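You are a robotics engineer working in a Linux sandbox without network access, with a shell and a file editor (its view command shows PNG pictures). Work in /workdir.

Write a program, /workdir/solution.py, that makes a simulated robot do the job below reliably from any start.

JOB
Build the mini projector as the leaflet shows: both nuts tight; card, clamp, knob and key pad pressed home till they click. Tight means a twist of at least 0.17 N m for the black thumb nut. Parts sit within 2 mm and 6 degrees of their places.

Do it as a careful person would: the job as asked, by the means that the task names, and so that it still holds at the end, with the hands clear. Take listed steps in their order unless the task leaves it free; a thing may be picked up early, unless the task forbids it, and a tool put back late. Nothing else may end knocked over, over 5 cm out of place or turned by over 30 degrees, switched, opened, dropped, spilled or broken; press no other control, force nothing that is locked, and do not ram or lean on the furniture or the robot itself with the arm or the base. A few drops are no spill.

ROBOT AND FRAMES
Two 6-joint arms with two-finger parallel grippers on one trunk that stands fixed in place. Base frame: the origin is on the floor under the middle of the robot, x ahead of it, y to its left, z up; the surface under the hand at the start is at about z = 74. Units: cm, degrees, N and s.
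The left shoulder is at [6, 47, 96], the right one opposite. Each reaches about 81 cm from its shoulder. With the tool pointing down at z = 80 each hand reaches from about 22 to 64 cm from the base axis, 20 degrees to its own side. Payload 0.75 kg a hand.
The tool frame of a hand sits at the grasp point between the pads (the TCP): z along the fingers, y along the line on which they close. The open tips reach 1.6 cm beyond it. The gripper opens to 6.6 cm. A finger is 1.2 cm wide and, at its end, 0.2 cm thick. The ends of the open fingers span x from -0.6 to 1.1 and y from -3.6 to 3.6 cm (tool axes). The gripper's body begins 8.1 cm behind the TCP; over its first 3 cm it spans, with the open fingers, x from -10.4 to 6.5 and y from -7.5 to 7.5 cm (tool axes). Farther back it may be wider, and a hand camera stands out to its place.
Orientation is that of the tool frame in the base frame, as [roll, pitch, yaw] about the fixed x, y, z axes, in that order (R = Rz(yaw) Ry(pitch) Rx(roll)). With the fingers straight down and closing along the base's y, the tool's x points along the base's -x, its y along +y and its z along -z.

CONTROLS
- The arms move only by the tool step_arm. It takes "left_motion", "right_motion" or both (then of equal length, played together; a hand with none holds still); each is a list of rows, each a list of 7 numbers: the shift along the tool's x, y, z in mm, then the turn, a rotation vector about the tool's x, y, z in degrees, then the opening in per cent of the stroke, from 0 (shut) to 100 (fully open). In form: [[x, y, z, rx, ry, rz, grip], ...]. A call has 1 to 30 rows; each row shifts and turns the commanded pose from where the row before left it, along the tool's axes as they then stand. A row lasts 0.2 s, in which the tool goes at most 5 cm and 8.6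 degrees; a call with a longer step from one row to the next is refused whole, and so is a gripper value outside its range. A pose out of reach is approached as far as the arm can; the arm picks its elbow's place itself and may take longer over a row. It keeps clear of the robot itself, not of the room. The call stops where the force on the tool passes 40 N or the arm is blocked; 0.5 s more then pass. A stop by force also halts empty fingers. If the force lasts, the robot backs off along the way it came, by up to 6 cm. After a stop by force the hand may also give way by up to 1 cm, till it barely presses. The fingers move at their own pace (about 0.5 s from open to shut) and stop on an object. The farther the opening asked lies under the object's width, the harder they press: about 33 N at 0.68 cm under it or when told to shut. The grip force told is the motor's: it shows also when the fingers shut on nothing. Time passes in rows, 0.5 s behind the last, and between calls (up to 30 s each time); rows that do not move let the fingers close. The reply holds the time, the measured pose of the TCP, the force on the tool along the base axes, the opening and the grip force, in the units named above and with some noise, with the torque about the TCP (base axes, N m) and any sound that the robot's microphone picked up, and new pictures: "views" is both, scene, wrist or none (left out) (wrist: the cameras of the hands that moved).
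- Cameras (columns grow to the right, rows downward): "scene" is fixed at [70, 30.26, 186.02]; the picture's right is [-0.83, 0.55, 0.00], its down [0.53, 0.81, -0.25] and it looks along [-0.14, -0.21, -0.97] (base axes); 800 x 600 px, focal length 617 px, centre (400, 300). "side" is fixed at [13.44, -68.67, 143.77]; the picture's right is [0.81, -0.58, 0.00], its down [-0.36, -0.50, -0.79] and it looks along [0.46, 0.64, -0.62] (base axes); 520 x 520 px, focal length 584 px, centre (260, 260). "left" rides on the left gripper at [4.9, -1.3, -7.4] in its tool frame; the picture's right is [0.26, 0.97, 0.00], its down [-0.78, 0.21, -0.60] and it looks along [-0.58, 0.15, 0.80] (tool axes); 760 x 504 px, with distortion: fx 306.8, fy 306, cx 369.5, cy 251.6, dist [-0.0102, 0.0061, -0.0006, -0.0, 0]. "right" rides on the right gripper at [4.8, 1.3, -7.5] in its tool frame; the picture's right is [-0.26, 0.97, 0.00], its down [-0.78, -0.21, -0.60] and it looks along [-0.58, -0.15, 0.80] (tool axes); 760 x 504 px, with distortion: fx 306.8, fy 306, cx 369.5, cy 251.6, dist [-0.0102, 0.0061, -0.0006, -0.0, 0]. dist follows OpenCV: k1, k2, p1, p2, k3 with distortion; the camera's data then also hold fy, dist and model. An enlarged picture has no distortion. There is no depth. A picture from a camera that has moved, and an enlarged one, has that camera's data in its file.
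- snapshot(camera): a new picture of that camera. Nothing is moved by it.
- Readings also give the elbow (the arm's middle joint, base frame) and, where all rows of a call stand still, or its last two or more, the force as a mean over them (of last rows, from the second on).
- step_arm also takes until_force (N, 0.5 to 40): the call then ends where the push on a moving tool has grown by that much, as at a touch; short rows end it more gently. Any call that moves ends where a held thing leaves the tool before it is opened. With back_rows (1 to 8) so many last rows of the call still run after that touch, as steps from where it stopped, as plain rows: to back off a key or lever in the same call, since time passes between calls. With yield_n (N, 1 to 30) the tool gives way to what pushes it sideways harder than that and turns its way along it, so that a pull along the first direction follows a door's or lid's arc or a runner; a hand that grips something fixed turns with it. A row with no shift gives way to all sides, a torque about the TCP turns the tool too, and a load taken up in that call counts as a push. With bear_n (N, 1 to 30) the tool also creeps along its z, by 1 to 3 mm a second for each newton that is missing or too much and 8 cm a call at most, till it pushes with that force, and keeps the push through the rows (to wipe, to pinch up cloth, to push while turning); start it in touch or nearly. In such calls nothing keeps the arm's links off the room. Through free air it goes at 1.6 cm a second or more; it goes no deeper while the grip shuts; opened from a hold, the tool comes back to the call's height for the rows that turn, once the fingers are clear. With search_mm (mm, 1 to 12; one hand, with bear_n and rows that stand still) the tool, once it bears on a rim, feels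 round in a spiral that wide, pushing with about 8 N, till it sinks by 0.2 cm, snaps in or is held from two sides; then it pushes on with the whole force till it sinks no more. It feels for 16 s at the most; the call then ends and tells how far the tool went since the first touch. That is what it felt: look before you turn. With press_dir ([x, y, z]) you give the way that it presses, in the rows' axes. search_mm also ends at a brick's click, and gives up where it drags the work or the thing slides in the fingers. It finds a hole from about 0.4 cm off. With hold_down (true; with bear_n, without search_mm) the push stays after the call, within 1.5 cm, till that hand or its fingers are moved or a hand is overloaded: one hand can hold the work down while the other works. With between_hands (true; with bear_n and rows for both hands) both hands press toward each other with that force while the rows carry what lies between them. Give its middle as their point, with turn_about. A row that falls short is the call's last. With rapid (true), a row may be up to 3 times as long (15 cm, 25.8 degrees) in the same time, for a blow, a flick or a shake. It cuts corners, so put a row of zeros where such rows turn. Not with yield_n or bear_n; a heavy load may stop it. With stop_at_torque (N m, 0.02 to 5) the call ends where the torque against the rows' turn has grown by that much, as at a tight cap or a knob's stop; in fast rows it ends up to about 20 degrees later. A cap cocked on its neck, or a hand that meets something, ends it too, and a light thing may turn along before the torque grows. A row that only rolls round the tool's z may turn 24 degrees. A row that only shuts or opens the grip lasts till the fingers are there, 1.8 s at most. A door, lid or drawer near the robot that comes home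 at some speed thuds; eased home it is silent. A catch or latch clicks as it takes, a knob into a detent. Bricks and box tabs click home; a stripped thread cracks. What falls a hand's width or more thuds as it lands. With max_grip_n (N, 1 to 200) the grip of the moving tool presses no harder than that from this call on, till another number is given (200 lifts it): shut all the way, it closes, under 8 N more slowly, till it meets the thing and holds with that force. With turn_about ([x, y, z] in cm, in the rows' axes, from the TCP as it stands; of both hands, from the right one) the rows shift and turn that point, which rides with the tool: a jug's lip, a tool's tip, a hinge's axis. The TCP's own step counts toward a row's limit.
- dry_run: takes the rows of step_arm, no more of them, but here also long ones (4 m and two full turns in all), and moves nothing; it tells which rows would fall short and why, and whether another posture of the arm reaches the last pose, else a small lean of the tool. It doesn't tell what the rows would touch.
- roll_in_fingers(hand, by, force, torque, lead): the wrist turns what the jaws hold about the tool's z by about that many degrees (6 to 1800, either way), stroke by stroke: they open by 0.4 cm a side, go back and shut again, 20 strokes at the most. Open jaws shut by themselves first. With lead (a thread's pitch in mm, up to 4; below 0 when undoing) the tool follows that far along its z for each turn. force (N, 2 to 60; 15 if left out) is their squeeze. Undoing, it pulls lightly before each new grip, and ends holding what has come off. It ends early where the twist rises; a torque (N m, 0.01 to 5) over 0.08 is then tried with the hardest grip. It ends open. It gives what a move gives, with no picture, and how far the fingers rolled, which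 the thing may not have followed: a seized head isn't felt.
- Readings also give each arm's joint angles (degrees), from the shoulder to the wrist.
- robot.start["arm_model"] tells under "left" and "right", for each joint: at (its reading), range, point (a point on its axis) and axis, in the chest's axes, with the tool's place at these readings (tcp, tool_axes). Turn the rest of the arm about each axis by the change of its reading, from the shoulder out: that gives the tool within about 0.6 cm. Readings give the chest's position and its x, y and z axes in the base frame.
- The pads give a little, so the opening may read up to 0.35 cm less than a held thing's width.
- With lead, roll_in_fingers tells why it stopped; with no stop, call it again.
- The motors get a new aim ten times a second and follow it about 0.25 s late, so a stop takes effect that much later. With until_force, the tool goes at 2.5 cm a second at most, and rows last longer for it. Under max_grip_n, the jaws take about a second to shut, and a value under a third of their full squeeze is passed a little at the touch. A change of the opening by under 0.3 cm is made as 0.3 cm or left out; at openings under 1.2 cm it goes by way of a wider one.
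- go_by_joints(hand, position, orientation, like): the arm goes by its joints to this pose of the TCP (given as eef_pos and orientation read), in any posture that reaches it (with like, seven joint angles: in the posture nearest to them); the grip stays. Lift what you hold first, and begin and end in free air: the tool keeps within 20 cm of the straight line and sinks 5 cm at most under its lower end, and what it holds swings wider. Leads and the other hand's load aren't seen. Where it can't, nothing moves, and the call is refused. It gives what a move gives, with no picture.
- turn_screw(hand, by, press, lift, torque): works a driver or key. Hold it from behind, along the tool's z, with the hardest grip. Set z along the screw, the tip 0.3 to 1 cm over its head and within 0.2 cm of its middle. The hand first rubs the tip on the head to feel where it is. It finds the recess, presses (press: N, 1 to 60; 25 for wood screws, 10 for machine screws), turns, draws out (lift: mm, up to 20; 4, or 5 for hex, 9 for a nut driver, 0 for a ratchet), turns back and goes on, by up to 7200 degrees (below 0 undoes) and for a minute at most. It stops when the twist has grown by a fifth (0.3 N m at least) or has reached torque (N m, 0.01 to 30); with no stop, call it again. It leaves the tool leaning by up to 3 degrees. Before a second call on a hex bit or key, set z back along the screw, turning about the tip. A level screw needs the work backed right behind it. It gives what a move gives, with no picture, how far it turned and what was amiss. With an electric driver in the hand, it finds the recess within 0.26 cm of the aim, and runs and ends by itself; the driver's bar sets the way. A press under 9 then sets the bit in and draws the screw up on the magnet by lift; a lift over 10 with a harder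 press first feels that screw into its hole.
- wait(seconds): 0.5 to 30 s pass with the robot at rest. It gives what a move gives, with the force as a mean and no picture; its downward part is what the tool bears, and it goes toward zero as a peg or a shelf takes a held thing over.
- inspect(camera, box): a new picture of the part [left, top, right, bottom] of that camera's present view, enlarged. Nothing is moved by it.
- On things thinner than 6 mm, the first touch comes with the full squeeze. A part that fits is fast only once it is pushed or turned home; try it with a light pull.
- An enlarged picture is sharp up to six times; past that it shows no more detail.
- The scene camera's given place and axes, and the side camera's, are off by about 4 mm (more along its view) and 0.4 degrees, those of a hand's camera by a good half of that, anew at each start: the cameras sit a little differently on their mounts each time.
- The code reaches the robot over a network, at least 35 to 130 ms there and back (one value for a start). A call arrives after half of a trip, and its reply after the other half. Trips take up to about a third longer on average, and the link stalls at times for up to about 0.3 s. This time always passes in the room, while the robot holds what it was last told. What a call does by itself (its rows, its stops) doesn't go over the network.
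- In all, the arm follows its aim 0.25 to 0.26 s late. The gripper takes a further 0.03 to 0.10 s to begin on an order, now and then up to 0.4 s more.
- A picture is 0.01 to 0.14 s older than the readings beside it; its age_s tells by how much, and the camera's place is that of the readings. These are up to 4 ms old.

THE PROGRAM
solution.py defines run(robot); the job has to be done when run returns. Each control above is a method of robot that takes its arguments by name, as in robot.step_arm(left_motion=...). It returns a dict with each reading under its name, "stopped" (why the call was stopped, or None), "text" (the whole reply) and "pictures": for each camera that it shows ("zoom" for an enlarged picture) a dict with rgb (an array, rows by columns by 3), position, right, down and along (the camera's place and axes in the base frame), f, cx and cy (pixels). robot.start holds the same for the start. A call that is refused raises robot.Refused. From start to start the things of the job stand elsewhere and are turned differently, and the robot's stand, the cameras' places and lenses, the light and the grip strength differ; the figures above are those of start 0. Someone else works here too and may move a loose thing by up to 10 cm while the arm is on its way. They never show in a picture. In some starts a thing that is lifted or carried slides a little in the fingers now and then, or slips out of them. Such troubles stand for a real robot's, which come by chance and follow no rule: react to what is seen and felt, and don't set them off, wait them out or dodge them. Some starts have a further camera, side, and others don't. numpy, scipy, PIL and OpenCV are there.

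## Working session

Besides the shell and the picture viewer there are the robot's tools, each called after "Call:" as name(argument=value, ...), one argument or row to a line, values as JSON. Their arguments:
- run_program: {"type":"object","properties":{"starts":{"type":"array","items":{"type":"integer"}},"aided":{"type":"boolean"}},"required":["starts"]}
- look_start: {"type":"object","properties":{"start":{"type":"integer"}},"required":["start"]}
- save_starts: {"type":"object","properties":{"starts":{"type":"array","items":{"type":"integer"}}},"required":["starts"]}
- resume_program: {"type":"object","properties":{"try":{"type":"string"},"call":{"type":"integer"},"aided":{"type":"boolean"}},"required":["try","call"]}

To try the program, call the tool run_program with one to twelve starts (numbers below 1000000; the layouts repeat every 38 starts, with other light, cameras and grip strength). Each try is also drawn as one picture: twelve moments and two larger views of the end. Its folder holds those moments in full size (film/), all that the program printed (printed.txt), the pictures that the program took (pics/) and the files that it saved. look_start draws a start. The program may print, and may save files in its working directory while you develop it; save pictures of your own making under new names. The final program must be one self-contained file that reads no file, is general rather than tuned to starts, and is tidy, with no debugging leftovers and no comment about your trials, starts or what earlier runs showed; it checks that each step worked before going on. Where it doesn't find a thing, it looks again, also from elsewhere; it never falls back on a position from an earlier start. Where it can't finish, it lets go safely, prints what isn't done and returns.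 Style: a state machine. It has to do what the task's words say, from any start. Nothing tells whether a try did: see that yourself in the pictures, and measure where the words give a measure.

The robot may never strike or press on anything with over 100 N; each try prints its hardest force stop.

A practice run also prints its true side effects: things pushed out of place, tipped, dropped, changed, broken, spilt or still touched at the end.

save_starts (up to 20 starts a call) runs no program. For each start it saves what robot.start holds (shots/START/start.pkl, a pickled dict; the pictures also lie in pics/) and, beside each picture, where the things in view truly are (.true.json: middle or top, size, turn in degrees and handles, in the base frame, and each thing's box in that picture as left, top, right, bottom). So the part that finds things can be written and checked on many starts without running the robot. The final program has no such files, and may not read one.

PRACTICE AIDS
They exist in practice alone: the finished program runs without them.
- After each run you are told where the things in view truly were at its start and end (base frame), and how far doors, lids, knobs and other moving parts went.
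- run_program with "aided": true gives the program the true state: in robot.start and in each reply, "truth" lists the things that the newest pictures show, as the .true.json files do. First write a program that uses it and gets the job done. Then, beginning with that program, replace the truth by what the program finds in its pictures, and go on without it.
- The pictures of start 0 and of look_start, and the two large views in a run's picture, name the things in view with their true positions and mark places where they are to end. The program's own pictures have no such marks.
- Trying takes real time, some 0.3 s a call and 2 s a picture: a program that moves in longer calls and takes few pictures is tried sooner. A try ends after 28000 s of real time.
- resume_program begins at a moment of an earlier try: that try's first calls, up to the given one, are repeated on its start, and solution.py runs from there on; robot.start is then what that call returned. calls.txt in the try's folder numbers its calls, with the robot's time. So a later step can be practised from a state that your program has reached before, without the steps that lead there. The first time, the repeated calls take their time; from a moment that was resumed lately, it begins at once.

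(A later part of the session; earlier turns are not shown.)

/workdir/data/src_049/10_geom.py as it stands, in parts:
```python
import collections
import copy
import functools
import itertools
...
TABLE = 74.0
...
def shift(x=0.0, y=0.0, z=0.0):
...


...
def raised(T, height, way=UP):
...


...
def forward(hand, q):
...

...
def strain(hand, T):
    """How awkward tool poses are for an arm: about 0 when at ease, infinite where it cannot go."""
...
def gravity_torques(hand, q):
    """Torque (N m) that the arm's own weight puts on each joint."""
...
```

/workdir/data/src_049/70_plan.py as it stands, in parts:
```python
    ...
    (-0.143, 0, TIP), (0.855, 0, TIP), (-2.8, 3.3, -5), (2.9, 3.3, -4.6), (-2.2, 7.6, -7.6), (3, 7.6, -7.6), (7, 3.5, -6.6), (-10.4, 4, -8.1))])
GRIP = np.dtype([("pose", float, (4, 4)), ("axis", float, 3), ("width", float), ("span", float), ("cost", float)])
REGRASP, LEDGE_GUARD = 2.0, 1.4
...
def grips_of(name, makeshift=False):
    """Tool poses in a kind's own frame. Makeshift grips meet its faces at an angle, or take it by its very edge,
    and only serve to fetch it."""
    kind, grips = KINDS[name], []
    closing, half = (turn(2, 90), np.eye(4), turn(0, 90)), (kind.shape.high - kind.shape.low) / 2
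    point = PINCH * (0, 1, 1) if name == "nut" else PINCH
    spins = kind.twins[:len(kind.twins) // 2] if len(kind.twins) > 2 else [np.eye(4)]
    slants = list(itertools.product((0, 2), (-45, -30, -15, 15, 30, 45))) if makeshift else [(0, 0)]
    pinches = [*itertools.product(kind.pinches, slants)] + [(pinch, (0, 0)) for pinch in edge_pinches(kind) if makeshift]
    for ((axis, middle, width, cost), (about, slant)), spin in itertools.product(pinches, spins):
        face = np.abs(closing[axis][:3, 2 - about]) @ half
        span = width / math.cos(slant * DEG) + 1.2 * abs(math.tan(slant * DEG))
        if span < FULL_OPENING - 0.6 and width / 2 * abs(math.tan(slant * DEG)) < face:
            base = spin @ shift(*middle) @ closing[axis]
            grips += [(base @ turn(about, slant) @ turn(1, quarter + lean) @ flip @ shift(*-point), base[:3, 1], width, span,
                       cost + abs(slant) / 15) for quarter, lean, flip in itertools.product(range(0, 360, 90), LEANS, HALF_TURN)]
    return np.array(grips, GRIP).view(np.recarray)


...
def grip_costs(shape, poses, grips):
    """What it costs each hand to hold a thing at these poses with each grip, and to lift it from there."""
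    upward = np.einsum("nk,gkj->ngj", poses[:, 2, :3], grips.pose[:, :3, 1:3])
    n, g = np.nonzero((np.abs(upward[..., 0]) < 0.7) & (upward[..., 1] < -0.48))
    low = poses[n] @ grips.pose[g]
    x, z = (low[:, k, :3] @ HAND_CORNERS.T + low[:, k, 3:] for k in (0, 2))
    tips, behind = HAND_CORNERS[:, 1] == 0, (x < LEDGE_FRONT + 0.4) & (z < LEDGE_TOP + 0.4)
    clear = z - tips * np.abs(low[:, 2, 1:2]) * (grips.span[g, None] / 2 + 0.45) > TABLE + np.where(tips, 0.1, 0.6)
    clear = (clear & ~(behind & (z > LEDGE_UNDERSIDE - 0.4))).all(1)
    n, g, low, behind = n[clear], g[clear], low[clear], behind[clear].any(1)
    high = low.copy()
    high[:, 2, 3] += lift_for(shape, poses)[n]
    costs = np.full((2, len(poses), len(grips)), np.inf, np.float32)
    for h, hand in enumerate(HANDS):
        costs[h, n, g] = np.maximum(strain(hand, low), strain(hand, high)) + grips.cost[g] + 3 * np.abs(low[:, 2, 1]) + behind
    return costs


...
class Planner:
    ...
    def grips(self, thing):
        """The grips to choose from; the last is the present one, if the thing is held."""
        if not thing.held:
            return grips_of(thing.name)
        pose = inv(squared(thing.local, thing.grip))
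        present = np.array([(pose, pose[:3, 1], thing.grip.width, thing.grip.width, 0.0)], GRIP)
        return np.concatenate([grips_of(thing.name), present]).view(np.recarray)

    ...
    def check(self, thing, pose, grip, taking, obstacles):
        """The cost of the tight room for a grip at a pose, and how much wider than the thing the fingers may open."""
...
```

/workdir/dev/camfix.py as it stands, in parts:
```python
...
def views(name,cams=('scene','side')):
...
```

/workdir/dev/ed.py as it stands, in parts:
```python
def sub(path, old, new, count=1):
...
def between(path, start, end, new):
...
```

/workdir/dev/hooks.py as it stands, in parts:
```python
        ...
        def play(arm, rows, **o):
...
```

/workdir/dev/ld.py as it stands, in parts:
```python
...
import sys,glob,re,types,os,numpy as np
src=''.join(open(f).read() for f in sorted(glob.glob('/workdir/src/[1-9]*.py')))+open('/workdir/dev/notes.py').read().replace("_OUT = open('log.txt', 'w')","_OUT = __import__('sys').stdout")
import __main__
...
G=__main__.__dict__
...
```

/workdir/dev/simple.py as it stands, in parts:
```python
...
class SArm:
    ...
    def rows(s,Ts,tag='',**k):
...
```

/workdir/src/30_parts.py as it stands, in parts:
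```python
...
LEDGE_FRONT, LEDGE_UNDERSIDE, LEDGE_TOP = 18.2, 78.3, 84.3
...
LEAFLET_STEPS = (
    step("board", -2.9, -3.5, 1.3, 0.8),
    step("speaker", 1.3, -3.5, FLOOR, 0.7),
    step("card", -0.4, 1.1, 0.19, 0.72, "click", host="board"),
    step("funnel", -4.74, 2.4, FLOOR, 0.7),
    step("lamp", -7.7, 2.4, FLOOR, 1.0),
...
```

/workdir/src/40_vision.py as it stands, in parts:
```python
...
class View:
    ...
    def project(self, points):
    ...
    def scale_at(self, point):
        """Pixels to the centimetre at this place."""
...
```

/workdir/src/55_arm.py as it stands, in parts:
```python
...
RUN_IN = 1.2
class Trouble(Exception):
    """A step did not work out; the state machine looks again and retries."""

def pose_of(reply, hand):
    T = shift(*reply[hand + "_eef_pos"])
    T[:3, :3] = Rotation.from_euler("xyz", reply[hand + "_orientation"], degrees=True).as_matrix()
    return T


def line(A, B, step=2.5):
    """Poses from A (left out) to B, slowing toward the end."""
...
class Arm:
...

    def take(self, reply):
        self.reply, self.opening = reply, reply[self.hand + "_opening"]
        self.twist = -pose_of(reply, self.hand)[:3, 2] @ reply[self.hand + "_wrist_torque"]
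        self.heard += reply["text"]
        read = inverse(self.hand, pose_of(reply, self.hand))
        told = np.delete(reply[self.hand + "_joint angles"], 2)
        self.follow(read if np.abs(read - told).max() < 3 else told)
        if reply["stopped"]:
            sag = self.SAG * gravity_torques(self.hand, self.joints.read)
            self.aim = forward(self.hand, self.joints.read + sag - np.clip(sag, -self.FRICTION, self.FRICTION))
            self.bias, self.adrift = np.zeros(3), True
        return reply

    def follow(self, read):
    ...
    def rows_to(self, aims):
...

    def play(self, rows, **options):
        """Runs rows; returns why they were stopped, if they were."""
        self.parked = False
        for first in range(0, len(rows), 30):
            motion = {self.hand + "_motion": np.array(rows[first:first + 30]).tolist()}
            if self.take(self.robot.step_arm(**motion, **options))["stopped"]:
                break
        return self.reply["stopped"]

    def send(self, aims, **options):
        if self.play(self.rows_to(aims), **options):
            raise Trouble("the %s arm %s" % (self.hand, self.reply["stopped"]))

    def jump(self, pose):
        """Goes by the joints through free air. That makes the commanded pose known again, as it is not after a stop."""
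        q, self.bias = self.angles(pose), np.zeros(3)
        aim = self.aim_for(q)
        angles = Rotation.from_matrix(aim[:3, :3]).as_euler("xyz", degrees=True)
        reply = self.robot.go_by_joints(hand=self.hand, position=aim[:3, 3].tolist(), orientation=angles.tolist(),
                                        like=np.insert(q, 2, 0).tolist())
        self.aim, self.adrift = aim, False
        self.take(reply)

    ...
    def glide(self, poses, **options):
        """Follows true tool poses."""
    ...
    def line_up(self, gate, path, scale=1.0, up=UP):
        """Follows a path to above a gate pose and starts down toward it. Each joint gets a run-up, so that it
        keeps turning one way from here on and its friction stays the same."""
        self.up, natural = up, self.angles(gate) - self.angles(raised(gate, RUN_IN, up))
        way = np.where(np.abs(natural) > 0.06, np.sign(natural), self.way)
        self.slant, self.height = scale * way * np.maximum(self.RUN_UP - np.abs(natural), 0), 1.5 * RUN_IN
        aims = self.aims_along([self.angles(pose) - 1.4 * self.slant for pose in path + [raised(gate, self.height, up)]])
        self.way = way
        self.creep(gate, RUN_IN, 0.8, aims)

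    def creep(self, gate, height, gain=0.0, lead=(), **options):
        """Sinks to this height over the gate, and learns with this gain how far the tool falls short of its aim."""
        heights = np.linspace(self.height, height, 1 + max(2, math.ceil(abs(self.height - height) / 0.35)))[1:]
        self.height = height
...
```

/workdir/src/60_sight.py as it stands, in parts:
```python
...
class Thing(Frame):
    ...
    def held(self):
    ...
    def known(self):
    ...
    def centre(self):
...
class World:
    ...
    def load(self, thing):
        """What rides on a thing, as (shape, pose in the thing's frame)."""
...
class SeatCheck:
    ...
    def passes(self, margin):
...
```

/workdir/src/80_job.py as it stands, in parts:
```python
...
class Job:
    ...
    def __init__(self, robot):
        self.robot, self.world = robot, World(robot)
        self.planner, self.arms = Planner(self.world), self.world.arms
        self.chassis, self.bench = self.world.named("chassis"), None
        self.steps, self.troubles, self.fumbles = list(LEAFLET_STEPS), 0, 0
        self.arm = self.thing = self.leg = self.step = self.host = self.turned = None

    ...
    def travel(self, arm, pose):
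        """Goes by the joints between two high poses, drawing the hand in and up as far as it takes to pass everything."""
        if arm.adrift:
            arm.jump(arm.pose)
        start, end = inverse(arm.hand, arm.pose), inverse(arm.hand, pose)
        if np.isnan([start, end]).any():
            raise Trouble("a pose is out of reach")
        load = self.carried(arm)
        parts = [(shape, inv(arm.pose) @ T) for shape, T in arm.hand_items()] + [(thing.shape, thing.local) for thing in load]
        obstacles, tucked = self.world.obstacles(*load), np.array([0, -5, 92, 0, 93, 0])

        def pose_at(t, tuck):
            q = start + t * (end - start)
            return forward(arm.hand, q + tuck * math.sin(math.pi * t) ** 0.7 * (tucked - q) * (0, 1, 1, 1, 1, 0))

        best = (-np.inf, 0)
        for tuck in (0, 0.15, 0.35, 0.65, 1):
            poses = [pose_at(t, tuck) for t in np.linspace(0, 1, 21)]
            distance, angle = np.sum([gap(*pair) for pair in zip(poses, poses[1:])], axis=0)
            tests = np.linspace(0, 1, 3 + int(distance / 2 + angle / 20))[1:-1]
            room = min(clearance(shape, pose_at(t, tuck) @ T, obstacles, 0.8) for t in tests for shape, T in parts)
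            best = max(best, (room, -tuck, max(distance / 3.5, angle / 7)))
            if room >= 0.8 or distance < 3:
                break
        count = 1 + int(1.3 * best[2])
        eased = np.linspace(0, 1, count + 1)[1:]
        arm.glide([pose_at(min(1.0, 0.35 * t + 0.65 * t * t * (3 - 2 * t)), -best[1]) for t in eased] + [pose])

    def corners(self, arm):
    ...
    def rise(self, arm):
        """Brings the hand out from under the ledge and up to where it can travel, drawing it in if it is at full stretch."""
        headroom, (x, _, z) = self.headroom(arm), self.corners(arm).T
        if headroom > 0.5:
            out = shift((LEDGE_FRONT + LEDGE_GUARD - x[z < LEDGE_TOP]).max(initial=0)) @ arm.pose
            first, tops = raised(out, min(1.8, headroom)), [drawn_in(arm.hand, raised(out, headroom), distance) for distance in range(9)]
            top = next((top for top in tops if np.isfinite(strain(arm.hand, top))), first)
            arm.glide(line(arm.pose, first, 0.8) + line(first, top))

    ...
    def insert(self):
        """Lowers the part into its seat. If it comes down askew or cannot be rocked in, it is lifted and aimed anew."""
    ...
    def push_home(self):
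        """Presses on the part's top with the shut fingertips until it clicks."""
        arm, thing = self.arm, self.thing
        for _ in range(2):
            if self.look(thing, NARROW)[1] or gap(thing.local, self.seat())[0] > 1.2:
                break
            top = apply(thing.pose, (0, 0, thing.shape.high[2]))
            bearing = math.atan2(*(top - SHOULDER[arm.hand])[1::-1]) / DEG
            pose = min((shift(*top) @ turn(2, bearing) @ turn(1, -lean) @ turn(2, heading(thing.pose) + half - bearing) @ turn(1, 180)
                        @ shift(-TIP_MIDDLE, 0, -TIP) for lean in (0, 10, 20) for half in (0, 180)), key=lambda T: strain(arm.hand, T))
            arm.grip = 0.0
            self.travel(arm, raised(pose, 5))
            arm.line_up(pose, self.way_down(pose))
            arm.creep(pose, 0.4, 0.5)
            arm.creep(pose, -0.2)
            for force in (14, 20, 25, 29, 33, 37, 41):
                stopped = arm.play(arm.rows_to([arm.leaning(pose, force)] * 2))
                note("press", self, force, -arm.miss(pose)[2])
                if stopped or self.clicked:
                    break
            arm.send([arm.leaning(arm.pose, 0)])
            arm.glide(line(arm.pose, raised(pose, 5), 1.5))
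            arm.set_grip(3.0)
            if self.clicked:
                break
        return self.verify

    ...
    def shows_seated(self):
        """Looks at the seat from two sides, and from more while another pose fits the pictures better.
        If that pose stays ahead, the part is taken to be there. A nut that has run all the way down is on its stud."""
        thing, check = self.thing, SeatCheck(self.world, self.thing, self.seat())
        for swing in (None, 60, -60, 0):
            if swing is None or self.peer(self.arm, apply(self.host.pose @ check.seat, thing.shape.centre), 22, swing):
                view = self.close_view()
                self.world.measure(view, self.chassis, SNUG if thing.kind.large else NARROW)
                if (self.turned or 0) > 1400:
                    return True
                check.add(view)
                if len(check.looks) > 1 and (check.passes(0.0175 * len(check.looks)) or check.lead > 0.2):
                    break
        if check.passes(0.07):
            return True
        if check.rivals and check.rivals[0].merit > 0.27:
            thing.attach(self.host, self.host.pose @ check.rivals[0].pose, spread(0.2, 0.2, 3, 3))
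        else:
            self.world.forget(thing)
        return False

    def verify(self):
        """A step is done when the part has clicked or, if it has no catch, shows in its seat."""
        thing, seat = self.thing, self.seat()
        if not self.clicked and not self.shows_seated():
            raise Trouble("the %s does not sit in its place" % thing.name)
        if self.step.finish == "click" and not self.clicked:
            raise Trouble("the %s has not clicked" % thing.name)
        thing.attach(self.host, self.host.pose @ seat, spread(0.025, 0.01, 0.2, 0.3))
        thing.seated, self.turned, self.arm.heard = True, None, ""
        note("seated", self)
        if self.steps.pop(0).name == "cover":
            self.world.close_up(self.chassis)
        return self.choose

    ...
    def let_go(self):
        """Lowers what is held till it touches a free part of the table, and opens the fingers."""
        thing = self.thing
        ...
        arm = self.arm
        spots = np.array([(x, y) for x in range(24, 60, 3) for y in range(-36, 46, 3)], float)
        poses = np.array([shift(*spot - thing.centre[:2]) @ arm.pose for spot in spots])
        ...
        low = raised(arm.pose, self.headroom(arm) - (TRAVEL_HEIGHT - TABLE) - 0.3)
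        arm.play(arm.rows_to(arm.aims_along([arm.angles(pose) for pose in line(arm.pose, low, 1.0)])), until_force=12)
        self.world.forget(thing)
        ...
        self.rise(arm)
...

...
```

```bash
cd /workdir; grep -h "press .*CLICK" runs/054_start230/log.txt runs/050_start222/log.txt | cut -c1-80; grep -n -A14 "^def plate" src/30_parts.py; cat > /tmp/a.py <<'E'
import sys; sys.path.insert(0,'/workdir/dev')
from ld import *
import pickle,cv2
ims=[]
for run,ns in (('053_start220',(109,111)),('054_start230',(133,137))):
    V=pickle.load(open('/workdir/runs/%s/views.pkl'%run,'rb'))
    for n in ns:
        x=[v for v in V if v['n']==n][0]; prev=[v for v in V if v['n']==n-1][0]
        rgb=cv2.imdecode(x['jpg'],1); k=3
        sh=G['KINDS'][x['name']].shape
        v=G['View'](dict(rgb=rgb,f=x['f'],cx=x['centre'][0]+.5,cy=x['centre'][1]+.5),types.SimpleNamespace(pose=x['camera']))
        step=[s for s in G['LEAFLET_STEPS'] if s.name==x['name']]
        ch=[T for s,T in x['others'] if s=='chassis'][0]
        seat=min((ch@s.seat@tw for s in step for tw in G['KINDS'][x['name']].twins),key=lambda T:sum(G['gap'](T,x['fit'])))
        others=[(G['KINDS'][s].shape,T) for s,T in x['others'] if s in G['KINDS']]
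        c=v.project(G['apply'](seat,sh.centre)).astype(int); r=int(3.6*v.scale_at(seat[:3,3]))
        row=[]
        for pose,col in ((None,0),(seat,(255,0,0)),(x['fit'],(0,255,0))):
            im=cv2.resize((255*(rgb/255.)**.8).astype(np.uint8),None,fx=k,fy=k,interpolation=cv2.INTER_CUBIC)
            if pose is not None:
                for u in G['Outline'](v,sh,pose,others,900).uv: cv2.circle(im,(int((u[0]+.5)*k),int((u[1]+.5)*k)),3,col,-1)
            im=cv2.getRectSubPix(im,(2*r*k,2*r*k),(float(c[0]*k),float(c[1]*k))); row.append(cv2.resize(im,(380,380),interpolation=cv2.INTER_AREA))
        ims.append(np.vstack(row))
cv2.imwrite('/tmp/s.png',np.hstack(ims)[...,::-1])
E
python /tmp/a.py
```

```text
   press 15 h -0.09 F[1 -2 13] CLICK
   press 0 h -0.09 F[1 -2 13] CLICK
   press 15 h 0.03 F[5 8 13] CLICK
   press 0 h 0.03 F[5 8 13] CLICK
   press 15 h -0.05 F[3 -4 14] CLICK
   press 0 h -0.05 F[3 -4 14] CLICK
   press 33 h 0.10 F[-1 -1 -1] CLICK
   press 15 h -0.11 F[5 -2 14] CLICK
   press 0 h -0.11 F[5 -2 14] CLICK
   press 0 h -0.04 F[4 -6 26] CLICK
   press 15 h -0.15 F[0 -0 13] CLICK
   press 0 h -0.15 F[0 -0 13] CLICK
   press 33 h 0.25 F[-1 -2 0] CLICK
16:def plate_guides(T, slots, half):
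17-    """Two grooved uprights that take plates at these places along x."""
18-    solids = []
19-    for side in (T, T @ turn(2, 180)):
20-        solids.append(wall(half, 0.315, (slots[0] - 0.7, slots[-1] + 0.7), (FLOOR, 2.4), LEAD, GREY).moved(side @ turn(2, 90)))
21-        for x, s in itertools.product(slots, (1, -1)):
22-            rib = wall(0.385, 0.315, sorted((s * (half - 0.5), s * half)), (FLOOR, 2.4), LEAD, GREY)
23-            solids.append(rib.moved(side @ shift(x) @ turn(2, 90 - 90 * s)))
24-    return solids
25-
26-
27-def saddle(T, z, colour):
28-    """A bar with two horns that holds the lens barrel; z gives its foot, its top and the horns' top."""
29-    horn = Solid([(x, s * y, h) for x, y, h in ((1.535, 0.3, z[0]), (1.93, 0.3, z[0]), (1.93, 0.3, z[2]),
30-                                                (1.535, 0.3, z[2] - 0.2), (1.7, 0.3, z[2])) for s in (1, -1)], colour)
--
95:def plate(rim, pane, half=2.5):
96-    return [tile(0.35, half, 4.4, 0.2, rim), box(0.355, half - 0.5, (0.55, 3.85), pane, True)]
97-
98-
99-def fan():
100-    black, upright = (52, 52, 52), shift(z=2) @ turn(1, 90)
101-    return [tile(0.6, 2.0, 4.0, 0.3, black), disc(1.87, (-0.605, 0.605), (29, 29, 29), sides=28).moved(upright),
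102-            disc(0.82, (-0.61, 0.61), black, sides=16).moved(upright)]
103-
104-
105-def lens():
106-    black, glass = (62, 62, 64), (85, 80, 150)
107-    rings = ((1.465, (-1.81, 3.1), black, False), (1.79, (0.37, 0.81), (175, 140, 50), False), (1.775, (0.36, 0.82), black, False),
108-             (1.76, (-3.1, -1.81), black, False), (1.2, (3.1, 3.11), glass, True), (1.25, (-3.11, -3.1), glass, True))
109-    return [disc(r, span, colour, sides=36, ghost=ghost).moved(shift(z=1.75) @ turn(0, -90)) for r, span, colour, ghost in rings]
--
257:def plate_kind(rim, pane, half=2.5):
258-    return Kind(plate(rim, pane, half), HALF_TURN, [(1, (0, 0, 3.4), 2 * half, 0), (0, (0, 0, 3.7), 0.7, 0.6),
259-                                                    (1, (0, 0, 2.2), 2 * half, 1.0), (2, (0, 0, 2.2), 4.4, 1.5)], tip=12)
260-
261-
262-def block_pinches(x, y, z, height):
263-    return [(0, (0, 0, height), x, 0), (1, (0, 0, height), y, 0), (2, (0, 0, z / 2), z, 1.0)]
264-
265-
266-KINDS = {
267-    "leaflet": Kind(leaflet(), spacing=0.4),
268-    "cover": Kind(cover(), pinches=[(1, (0, 0, 6.2), 1.28, 0)]),
269-    "chassis": Kind(chassis(), pinches=[(1, (-0.3, -0.04, 1.55), 0.815, 0), (0, (-0.3, -0.25, 1.75), 5.6, 0.8)]),
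270-    "projector": Kind(projector()),
271-    "rack": Kind(rack(), sites=[(name, shift(x, 0, 0.6)) for name, x in (
```

View /tmp/s.png

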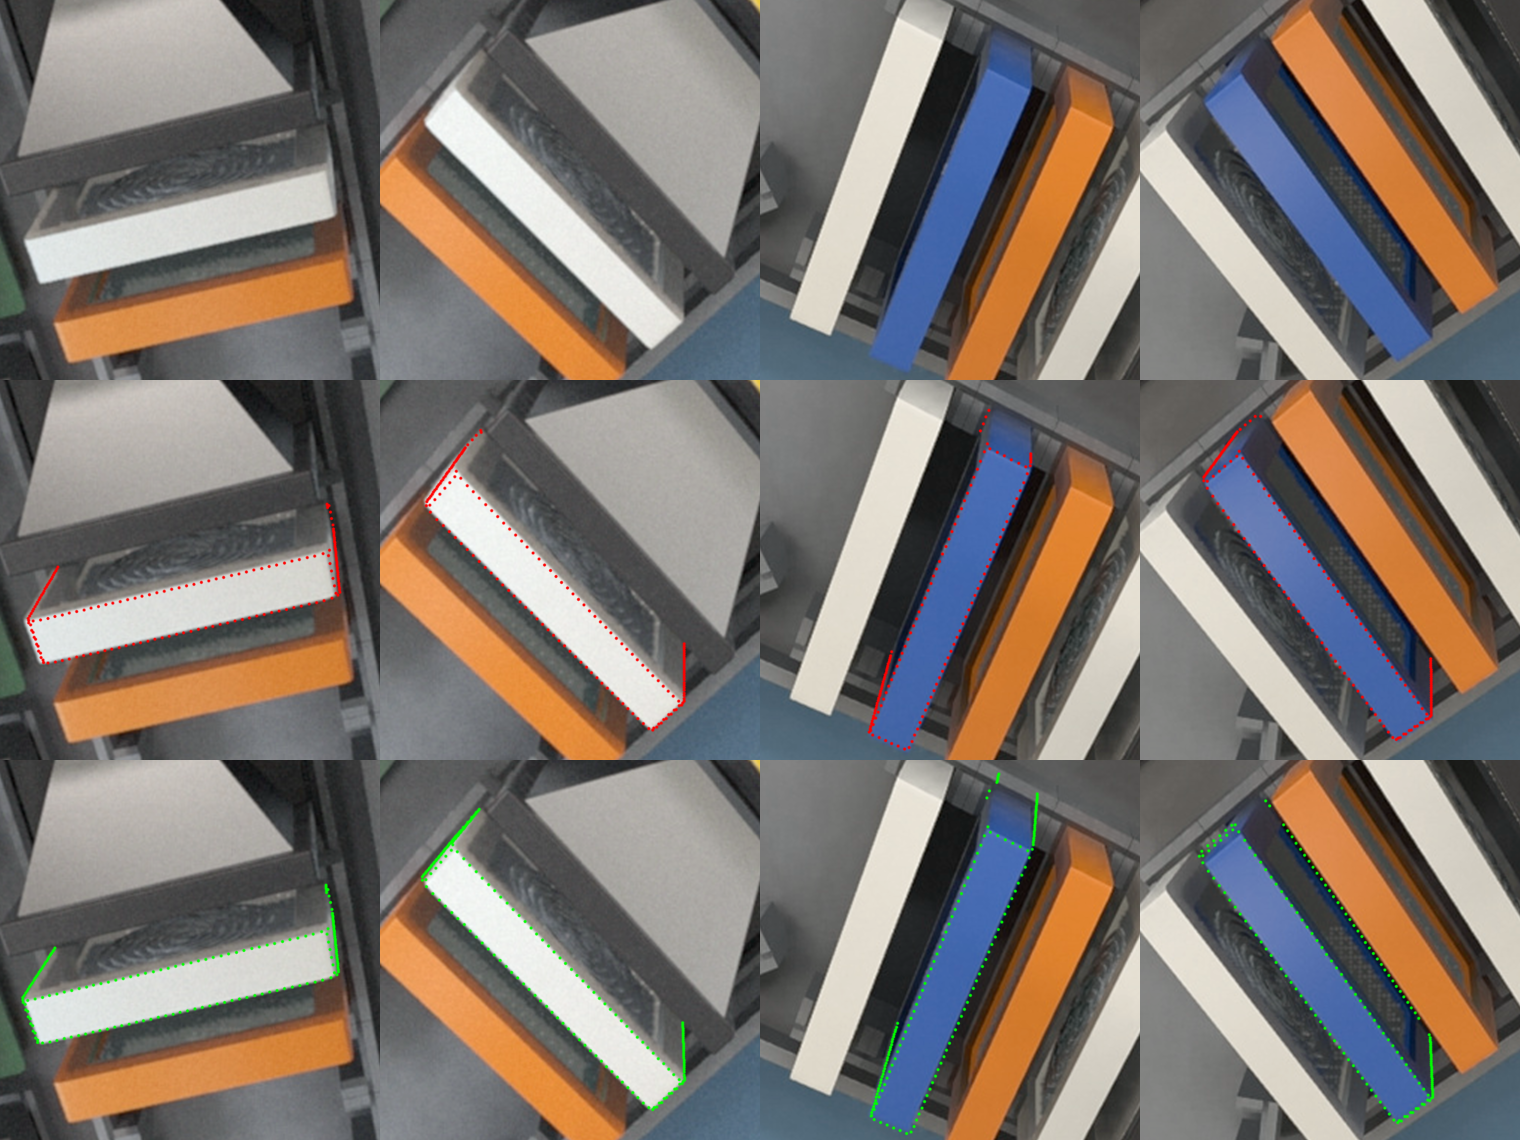

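```bash
cd /workdir/dev; grep -n '\["stopped"\]' ../src/*.py; python - <<'E'
from ed import *
sub(55,'''    def take(self, reply):
        self.reply, self.opening = reply, reply[self.hand + "_opening"]
''','''    def take(self, reply):
        """Notes a reply. Returns why the call did not go as asked, if so; the commanded pose is then only roughly known."""
        self.reply, self.opening = reply, reply[self.hand + "_opening"]
''')
sub(55,'''        if reply["stopped"]:
            sag = self.SAG * gravity_torques(self.hand, self.joints.read)
            self.aim = forward(self.hand, self.joints.read + sag - np.clip(sag, -self.FRICTION, self.FRICTION))
            self.bias, self.adrift = np.zeros(3), True
        return reply
''','''        halt = reply["stopped"] or ("fell short of its reach" if "out of reach" in reply["text"] else None)
        if halt:
            self.lose_aim()
        return halt

    def lose_aim(self):
        sag = self.SAG * gravity_torques(self.hand, self.joints.read)
        self.aim = forward(self.hand, self.joints.read + sag - np.clip(sag, -self.FRICTION, self.FRICTION))
        self.bias, self.adrift = np.zeros(3), True
''')
between(55,'''    def play(self, rows, **options):''','''    def jump(self''','''    def play(self, rows, **options):
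        """Runs rows; returns why they were stopped, if they were."""
        self.parked = False
        for first in range(0, len(rows), 30):
            motion = {self.hand + "_motion": np.array(rows[first:first + 30]).tolist()}
            halt = self.take(self.robot.step_arm(**motion, **options))
            if halt:
                return halt
        return None

    def send(self, aims, **options):
        halt = self.play(self.rows_to(aims), **options)
        if halt:
            raise Trouble("the %s arm %s" % (self.hand, halt))

''')
sub(55,'''        self.creep(gate, RUN_IN, 0.8, aims)
''','''        self.creep(gate, RUN_IN, 0.8, aims)
        if np.linalg.norm(self.error) > 2.2:
            self.lose_aim()
            raise Trouble("the %s hand is not where it was sent" % self.hand)
''')
# a held part may be set down with the tips brushing the table
sub(70,'''("span", float), ("cost", float)])''','''("span", float), ("cost", float), ("dip", float)])''')
sub(70,'''cost + abs(slant) / 15) for''','''cost + abs(slant) / 15, 0) for''')
sub(70,'''thing.grip.width, thing.grip.width, 0.0)], GRIP)''','''thing.grip.width, thing.grip.width, 0, 0.4)], GRIP)''')
sub(70,'''> TABLE + np.where(tips, 0.1, 0.6)
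''','''> TABLE + np.where(tips, 0.1 - grips.dip[g, None], 0.6)
''')
sub(70,'''        """The grips to choose from; the last is the present one, if the thing is held."""''','''        """The grips to choose from. If the thing is held, the last is the present one, whose tips may dip below its foot."""''')
between(80,'''        spots = np.array([(x, y) for x in range(24, 60, 3)''','''        arm.play(arm.rows_to(arm.aims_along''','''        nearest = LEDGE_FRONT + 2 + thing.centre[0] - self.corners(arm)[:, 0].min()
        spots = np.array([(x, y) for x in np.arange(nearest, 62, 3) for y in range(-36, 46, 3)])
        poses = np.array([shift(*spot - thing.centre[:2]) @ arm.pose for spot in spots])
        drop = self.corners(arm)[:, 2].min() - TABLE + 0.3
        room = np.minimum(self.world.room(spots, thing) - thing.shape.radius, 4)
        self.travel(arm, poses[np.argmax(room - strain(arm.hand, poses) - strain(arm.hand, shift(z=-drop) @ poses))])
        low = raised(arm.pose, TABLE - self.corners(arm)[:, 2].min() - 0.3)
''')
sub(80,'''        """Presses on the part's top with the shut fingertips until it clicks."""
        arm, thing = self.arm, self.thing
        for _ in range(2):
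''','''        """Presses on the part's top with the shut fingertips until it clicks: first by degrees, then with one firm push."""
        arm, thing = self.arm, self.thing
        for forces in ((14, 20, 25, 29, 33, 37, 41), (20, 26, 46)):
''')
sub(80,'''            for force in (14, 20, 25, 29, 33, 37, 41):
''','''            for force in forces:
''')
sub(80,'''        if check.passes(0.07):
            return True
''','''        if check.passes(0.07 + 0.02 * min(self.misfits, 3)):
            return True
        self.misfits += 1
''')
sub(80,'''self.steps, self.troubles, self.fumbles = list(LEAFLET_STEPS), 0, 0''','''self.steps, self.troubles, self.fumbles, self.misfits = list(LEAFLET_STEPS), 0, 0, 0''')
sub(80,'''        thing.seated, self.turned, self.arm.heard = True, None, ""''','''        thing.seated, self.turned, self.misfits, self.arm.heard = True, None, 0, ""''')
E
grep -n "\.take(\|\.reply" ../src/*.py; grep -n -A16 "^def strain" ../src/10_geom.py; sed -n 120,200p notes.py; cat hooks.py | head -60
```

```text
../src/55_arm.py:75:        if reply["stopped"]:
../src/55_arm.py:121:            if self.take(self.robot.step_arm(**motion, **options))["stopped"]:
../src/55_arm.py:123:        return self.reply["stopped"]
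../src/55_arm.py:127:            raise Trouble("the %s arm %s" % (self.hand, self.reply["stopped"]))
../src/40_vision.py:230:        return table.ravel().take(base + v * width + u).sum(1) - 0.004 * (trials ** 2).sum(1)
../src/46_hunt.py:68:            scores = edges.weight[pick] @ maps.ravel().take(offsets[:, None] + cells) / edges.weight[pick].sum()
../src/55_arm.py:45:        self.take(robot.start)
../src/55_arm.py:70:        self.reply, self.opening = reply, reply[self.hand + "_opening"]
../src/55_arm.py:88:        self.joints.take(read)
../src/55_arm.py:126:            halt = self.take(self.robot.step_arm(**motion, **options))
../src/55_arm.py:144:        self.take(reply)
159:def strain(hand, T):
160-    """How awkward tool poses are for an arm: about 0 when at ease, infinite where it cannot go."""
161-    q = inverse(hand, T)
162-    allowed = ((q > JOINT_LOW) & (q < JOINT_HIGH)).all(-1)
163-    stretch, twist, roll = (np.maximum(v, 0) for v in (66 - q[..., 2], abs(q[..., 3]) - 40, abs(q[..., 5]) - 130))
164-    lean = np.arccos(np.clip(-T[..., 2, 2], -1, 1)) / DEG
165-    return np.where(allowed, (stretch / 24) ** 3 + (twist / 50) ** 2 + (roll / 50) ** 2 + (lean / 35) ** 2
166-                    + np.maximum(q[..., 1] - 65, 0) / 2, np.inf)
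167-
168-
169-def gravity_torques(hand, q):
170-    """Torque (N m) that the arm's own weight puts on each joint."""
171-    frames, axes = link_frames(hand, q), jacobian(hand, q)[3:].T
172-    torques = np.zeros(6)
173-    for link, mass, centre in LINK_MASSES:
174-        levers = apply(frames[link], centre) - np.array([F[:3, 3] for F in frames[:link + 1]])
175-        torques[:link + 1] += (axes[:link + 1] * np.cross(levers, -0.0981 * mass * UP)).sum(1)
            for t in job.world.things: t.__dict__.setdefault('sought', False); t.__dict__.setdefault('doubtful', False); t.__dict__.setdefault('lost', not t.found); t.__dict__.setdefault('least', 1.0)
            job.__dict__.setdefault('turned', None); job.world.__dict__.setdefault('phantoms', [])
            job.survey = lambda: (job.__dict__.pop('survey'), job.choose)[1]; job.survey.__name__ = 'resumed'
        else: job = Job(proxy)
        if _opt('ONLY'): job.steps = [s for s in job.steps if s.name in _opt('ONLY')]
        if _opt('HOOK'): _opt('HOOK')(job)
        job.run()
    except SystemExit: print('dev stop')
    except Exception: print(traceback.format_exc()[-900:]); _b.print('CRASH')
    finally: _flush()

def drop_hook(names, patience=7, share=1.0):
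    def hook(job):
        rng = np.random.default_rng(int(job.robot.start['left_eef_pos'][0] * 100)); S = dict(armed=False, done=set(), since=0, left=len(job.steps))
        play0, carry0, choose0 = Arm.play, Job.carry, Job.choose
        def play(arm, rows, **o):
            if S['armed']:
                S['armed'] = False; rows = rows[:30]; k = int(rng.integers(0, max(1, len(rows) - 1)))
                rows = [list(r) for r in rows[:k + 2]]
                for r in rows[k:]: r[6] = min(100, r[6] + 45)
                play0(arm, rows); print('   DROPPED %s row %d at %s' % (job.thing.name, k, _f(job.thing.centre, 0)))
                arm.aim, arm.adrift = forward(arm.hand, arm.joints.read), True
                job.world.forget(job.thing); arm.grip = min(6.6, arm.grip + 2.5)
                raise Trouble('the held thing left the tool (test)')
            return play0(arm, rows, **o)
        def carry(j):
            if j.step and j.thing.name in names and len(j.steps) not in S['done']:
                S['done'].add(len(j.steps)); S['armed'] = rng.random() < share
            return carry0(j)
        def choose(j):
            if S['left'] != len(j.steps): S['left'], S['since'] = len(j.steps), j.troubles
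            if j.steps and j.troubles - S['since'] > patience and not j.holding:
                name = j.steps.pop(0).name; print('GAVE UP ' + name); j.turned = None
                if name == 'board': j.steps = [s for s in j.steps if s.name != 'card']
                if name == 'cover': j.steps = []
                lost = [t for t in j.world.things if t.name == name and not t.seated]
                t = min(lost, key=lambda t: t.known); t.seated, t.doubtful, t.sought = True, False, False
                S['left'], S['since'] = len(j.steps), j.troubles
            return choose0(j)
        Arm.play, Job.carry, Job.choose = play, carry, choose
    return hook
SMALL = ('board', 'speaker', 'card', 'funnel', 'lamp', 'orange plate', 'white plate', 'blue plate', 'fan', 'mirror', 'lens', 'clamp', 'nut', 'keypad', 'knob')
def reverify(job):
    job.steps.insert(0, job.step); job.thing.seated = False
    job.survey = lambda: (job.__dict__.pop('survey'), job.verify)[1]; job.survey.__name__ = 'resumed'
```

```bash
cd /workdir/dev; head -22 ../src/10_geom.py; python - <<'E'
from ed import *
sub(55,'''def pose_of(reply, hand):''','''class Shortfall(Trouble):
    """An arm could not reach a pose, and went as near to it as it could."""


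def pose_of(reply, hand):''')
sub(55,'''            raise Trouble("the %s arm %s" % (self.hand, halt))''','''            raise (Trouble if self.reply["stopped"] else Shortfall)("the %s arm %s" % (self.hand, halt))''')
sub(80,'''        arm.glide([pose_at(min(1.0, 0.35 * t''','''        with contextlib.suppress(Shortfall):
            arm.glide([pose_at(min(1.0, 0.35 * t''')
sub(80,'''            arm.glide(line(arm.pose, first, 0.8) + line(first, top))''','''            with contextlib.suppress(Shortfall):
                arm.glide(line(arm.pose, first, 0.8) + line(first, top))''')
sub(10,'''import copy
''','''import contextlib
import copy
''')
sub('/workdir/dev/notes.py',"job.__dict__.setdefault('turned', None);","job.__dict__.setdefault('turned', None); job.__dict__.setdefault('misfits', 0);")
E
cd ..; sed -n 1,12p src/10_geom.py | tail -3; ./build.sh dev "DEV_TROUBLES=20; DEV_SAVE=1; DEV_VIEWS=1; DEV_RESUME='054_start232/s564.pkl'; DEV_UNTIL='keypad'"; grep -B12 -A3 "fingers do not get down" runs/054_start234/log.txt | cut -c1-180; grep -n "INSERT" -A3 runs/054_start226/log.txt | grep -B2 -A8 "servo \[-\?1[0-9]\.\| -\?1[0-9]\.[0-9]\]" | head -20
```

```text
import collections
import copy
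import functools
import itertools
import math
import types

import cv2
import numpy as np
from scipy.spatial import ConvexHull, KDTree
from scipy.spatial.transform import Rotation

TABLE = 74.0
HANDS = ("left", "right")
UP = np.array([0.0, 0.0, 1.0])
DEG = math.pi / 180


# ---------------------------------------------------------------- rigid poses (4 x 4, cm)

def shift(x=0.0, y=0.0, z=0.0):
    T = np.eye(4)
import numpy as np
from scipy.spatial import ConvexHull, KDTree
from scipy.spatial.transform import Rotation
3107 solution.py
   see #122 chassis 0.63 d=[-0.2 0.5 -0.3] [-0.0 0.1 -0.0] err [3 4 0]
   VERIFY #123 white plate snug 0.67 loose 0.41 lead +0.052 [0.3 -0.3 2.3] [-1.5 -1.1 0.3] bare 0.18
   SEATED white plate [0.2 0.6 -0.0]
CHOOSE t=528 cpu=98 c305
   plan blue plate left w5.0 lean12->(40,4)12
APPROACH t=528 cpu=98 c305
   see #124 rack 0.52 d=[-0.6 0.2 -0.2] [-0.2 0.0 0.0] 
   see #125 blue plate 0.67 d=[-0.3 0.0 -0.1] [-0.1 0.2 -0.1] err [0 6 -0]
GRASP t=537 cpu=98 c308
   servo [1.1 2.0 1.2]
   see #126 rack 0.53 d=[0.1 -0.2 0.5] [-0.3 0.1 -0.0] 
   see #127 blue plate 0.61 d=[0.2 -0.3 0.1] [-0.3 0.3 -0.1] err [1 6 0]
grasp: the fingers do not get down to the blue plate
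   servo [1.4 1.3 1.2] [-0.7 0.2 -2.3] [3.5 -0.5 3.2] [-4.2 -1.9 -0.7] [5.1 -3.4 3.5]
RECOVER t=546 cpu=99 c315
CHOOSE t=550 cpu=99 c318
--
366:INSERT t=548 cpu=86 c317
367-   servo [-5.9 3.3 -15.4]
368-   see #125 blue plate 0.48 d=[0.1 0.9 0.3] [2.4 -0.5 0.2] err [3 -0 1]
369-   see #126 chassis 0.65 d=[0.2 0.2 0.1] [0.1 -0.0 0.1] err [4 1 1]
--
404:INSERT t=601 cpu=96 c351
405-   servo [-1.3 -0.2 -0.3]
406-   see #142 fan 0.45 d=[-0.0 0.0 -0.0] [0.1 -0.0 -0.1] err [3 1 -1]
407-   see #143 chassis 0.58 d=[0.2 -0.1 0.4] [-0.0 0.2 -0.0] err [3 0 1]
--
```

Call:
resume_program(
  try="054_start232",
  call=564,
  aided=true,
)

```text
start 232: the program ran to its end; ended at 1120 s after 108 calls; force stops 0; side effects: none; picture: runs/055_start232/film.png
truly, at the start (base frame, cm): projector chassis middle [48.7, 4.2, 77.5], turned -162.0 degrees; finned lamp block middle [47.2, 17.6, 76.2], turned -145.0 degrees; reflector funnel middle [37.8, 34.7, 76.2], turned -50.0 degrees; grooved lens plate middle [46.2, 40.3, 76.8], turned -88.0 degrees; orange heat filter middle [46.5, 32.3, 76.8], turned -88.0 degrees; blue picture panel middle [46.1, 44.3, 76.8], turned -88.0 degrees; grooved lens plate middle [46.6, 28.3, 76.8], turned -88.0 degrees; green framed mirror middle [46.4, 36.3, 76.8], turned -88.0 degrees; cooling fan middle [31.6, 43.6, 76.0], turned 172.0 degrees; green main board middle [62.6, 26.6, 75.0], turned -178.0 degrees; speaker middle [40.6, 17.1, 75.1], turned -171.0 degrees; projector lens middle [30.6, -14.3, 75.9], turned -143.0 degrees; white projector cover middle [51.5, -29.4, 77.4], turned 167.0 degrees; red driver card middle [32.1, 26.9, 75.8], turned -69.0 degrees; yellow lens clamp middle [49.4, -11.4, 74.6],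 turned 72.0 degrees; black thumb nut middle [60.1, -16.3, 74.6], turned -21.0 degrees
truly, at the end (base frame, cm): projector chassis middle [31.5, 4.1, 77.5], turned -146.0 degrees; finned lamp block middle [39.3, 6.4, 77.0], turned -145.0 degrees; reflector funnel middle [36.8, 4.8, 77.0], turned -145.0 degrees; grooved lens plate middle [34.9, 3.5, 77.0], turned -146.0 degrees; orange heat filter middle [33.7, 2.7, 77.0], turned -146.0 degrees; blue picture panel middle [32.6, 1.9, 77.0], turned -146.0 degrees; grooved lens plate middle [31.4, 1.1, 77.0], turned -146.0 degrees; green framed mirror middle [28.2, -1.2, 77.0], turned -101.0 degrees; cooling fan middle [35.1, 10.5, 76.8], turned 34.0 degrees; green main board middle [31.9, 8.6, 76.3], turned -146.0 degrees; speaker middle [28.5, 6.2, 75.9], turned 35.0 degrees; projector lens middle [24.1, 4.6, 77.4], turned -146.0 degrees; white projector cover middle [31.6, 4.1, 79.0], turned -145.0 degrees; red driver card middle [32.9, 7.9, 76.8], turned 34.0 degrees; yellow lens clamp middle [25.6, 2.5, 77.2], turned -145.0 degrees; black thumb nut middle [35.6, 12.9, 80.6], turned 45.0 degrees
```

```bash
cd /workdir; grep -v "^   stroke\|see #\|servo\|TRUTH" runs/055_start232/log.txt | cut -c1-170 | head -50; sed -n 352,380p runs/054_start226/log.txt | cut -c1-170
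```

```text
RESUMED t=946 cpu=1 c564
CHOOSE t=946 cpu=1 c564
   plan nut right w2.2 lean25->(52,0)27 + left w2.2 lean27->(44,16)25 + left w2.2 lean2->(38,12)0
CARRY t=946 cpu=3 c564
SET_DOWN t=950 cpu=3 c567
RELEASE t=954 cpu=3 c570
CHOOSE t=958 cpu=3 c572
   plan nut left w2.2 lean25->(44,16)25 + left w2.2 lean0->(38,12)0
APPROACH t=969 cpu=5 c574
   turns nut [0.00]
GRASP t=978 cpu=5 c578
   grip 2.05 of 2.20 f=33.1
LIFT t=985 cpu=6 c583
CARRY t=987 cpu=6 c584
SET_DOWN t=991 cpu=6 c587
RELEASE t=996 cpu=6 c590
CHOOSE t=999 cpu=6 c592
   plan nut left w2.2 lean0->(38,12)0
APPROACH t=999 cpu=6 c592
   turns nut [0.00]
GRASP t=1002 cpu=6 c595
   grip 2.08 of 2.20 f=32.8
LIFT t=1008 cpu=6 c600
CARRY t=1011 cpu=7 c601
INSERT t=1015 cpu=7 c603
   DOWN h 0.53 of 1.00 xy[-0.0 0.2] F[-0 -1 1] 
RELEASE t=1021 cpu=8 c609
SCREW t=1022 cpu=8 c610
   TEXT c668 stopped in row 24 (left hand): the torque grew by the amount asked; the commanded pose is now the measured one
VERIFY t=1120 cpu=10 c671
   SEATED nut [-0.2 -0.0 -1.0]
CHOOSE t=1120 cpu=10 c672
dev stop
   plan blue plate left w5.0 lean0->(40,4)0
APPROACH t=525 cpu=85 c306
   see #119 rack 0.45 d=[-0.9 0.5 0.4] [-0.2 0.3 -0.0] 
   see #120 blue plate 0.56 d=[-0.2 0.3 0.1] [0.7 0.2 -0.2] err [3 -1 0]
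GRASP t=532 cpu=85 c309
   servo [2.7 -2.4 0.7]
   see #121 rack 0.45 d=[-0.7 0.1 0.4] [-0.4 0.0 -0.1] 
   see #122 blue plate 0.58 d=[-0.2 -0.1 0.2] [0.2 0.3 -0.3] err [3 -1 0]
   servo [3.0 -1.2 1.1] [1.2 0.3 1.6]
   grip 4.91 of 5.00 f=20.2
LIFT t=539 cpu=86 c314
CARRY t=541 cpu=86 c315
   see #123 blue plate 0.50 d=[-0.2 -0.3 -3.1] [0.1 -0.1 -0.1] err [3 0 1]
   see #124 chassis 0.63 d=[0.3 0.0 0.2] [0.0 0.1 -0.1] err [4 1 1]
INSERT t=548 cpu=86 c317
   servo [-5.9 3.3 -15.4]
   see #125 blue plate 0.48 d=[0.1 0.9 0.3] [2.4 -0.5 0.2] err [3 -0 1]
   see #126 chassis 0.65 d=[0.2 0.2 0.1] [0.1 -0.0 0.1] err [4 1 1]
   servo [0.0 6.0 -2.3] [2.5 3.7 0.8] [1.4 3.8 -2.5]
   see #127 blue plate 0.39 d=[1.3 3.8 1.6] [14.0 -4.3 1.6] err [3 0 0]
   see #128 chassis 0.64 d=[-0.1 0.1 -0.2] [-0.0 0.0 0.0] err [3 1 0]
   servo [-1.6 -5.1 7.0] [-3.4 -5.4 2.9] [-2.1 -3.2 -0.7]
   see #129 blue plate 0.49 d=[0.3 0.1 1.1] [-0.5 -1.2 -0.1] err [2 0 2]
   see #130 chassis 0.70 d=[0.0 -0.0 0.4] [-0.0 0.0 -0.0] err [3 1 1]
   servo [-0.9 -4.4 4.1] [0.6 -2.2 2.5] [0.1 -0.7 0.9]
   DOWN h 1.01 of 1.60 xy[0.3 -0.9] F[-3 2 1] 
   servo [0.5 -0.1 -1.7]
   see #131 blue plate 0.44 d=[0.1 0.7 0.1] [1.0 -0.3 0.1] err [3 1 -0]
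RELEASE t=564 cpu=88 c332
```

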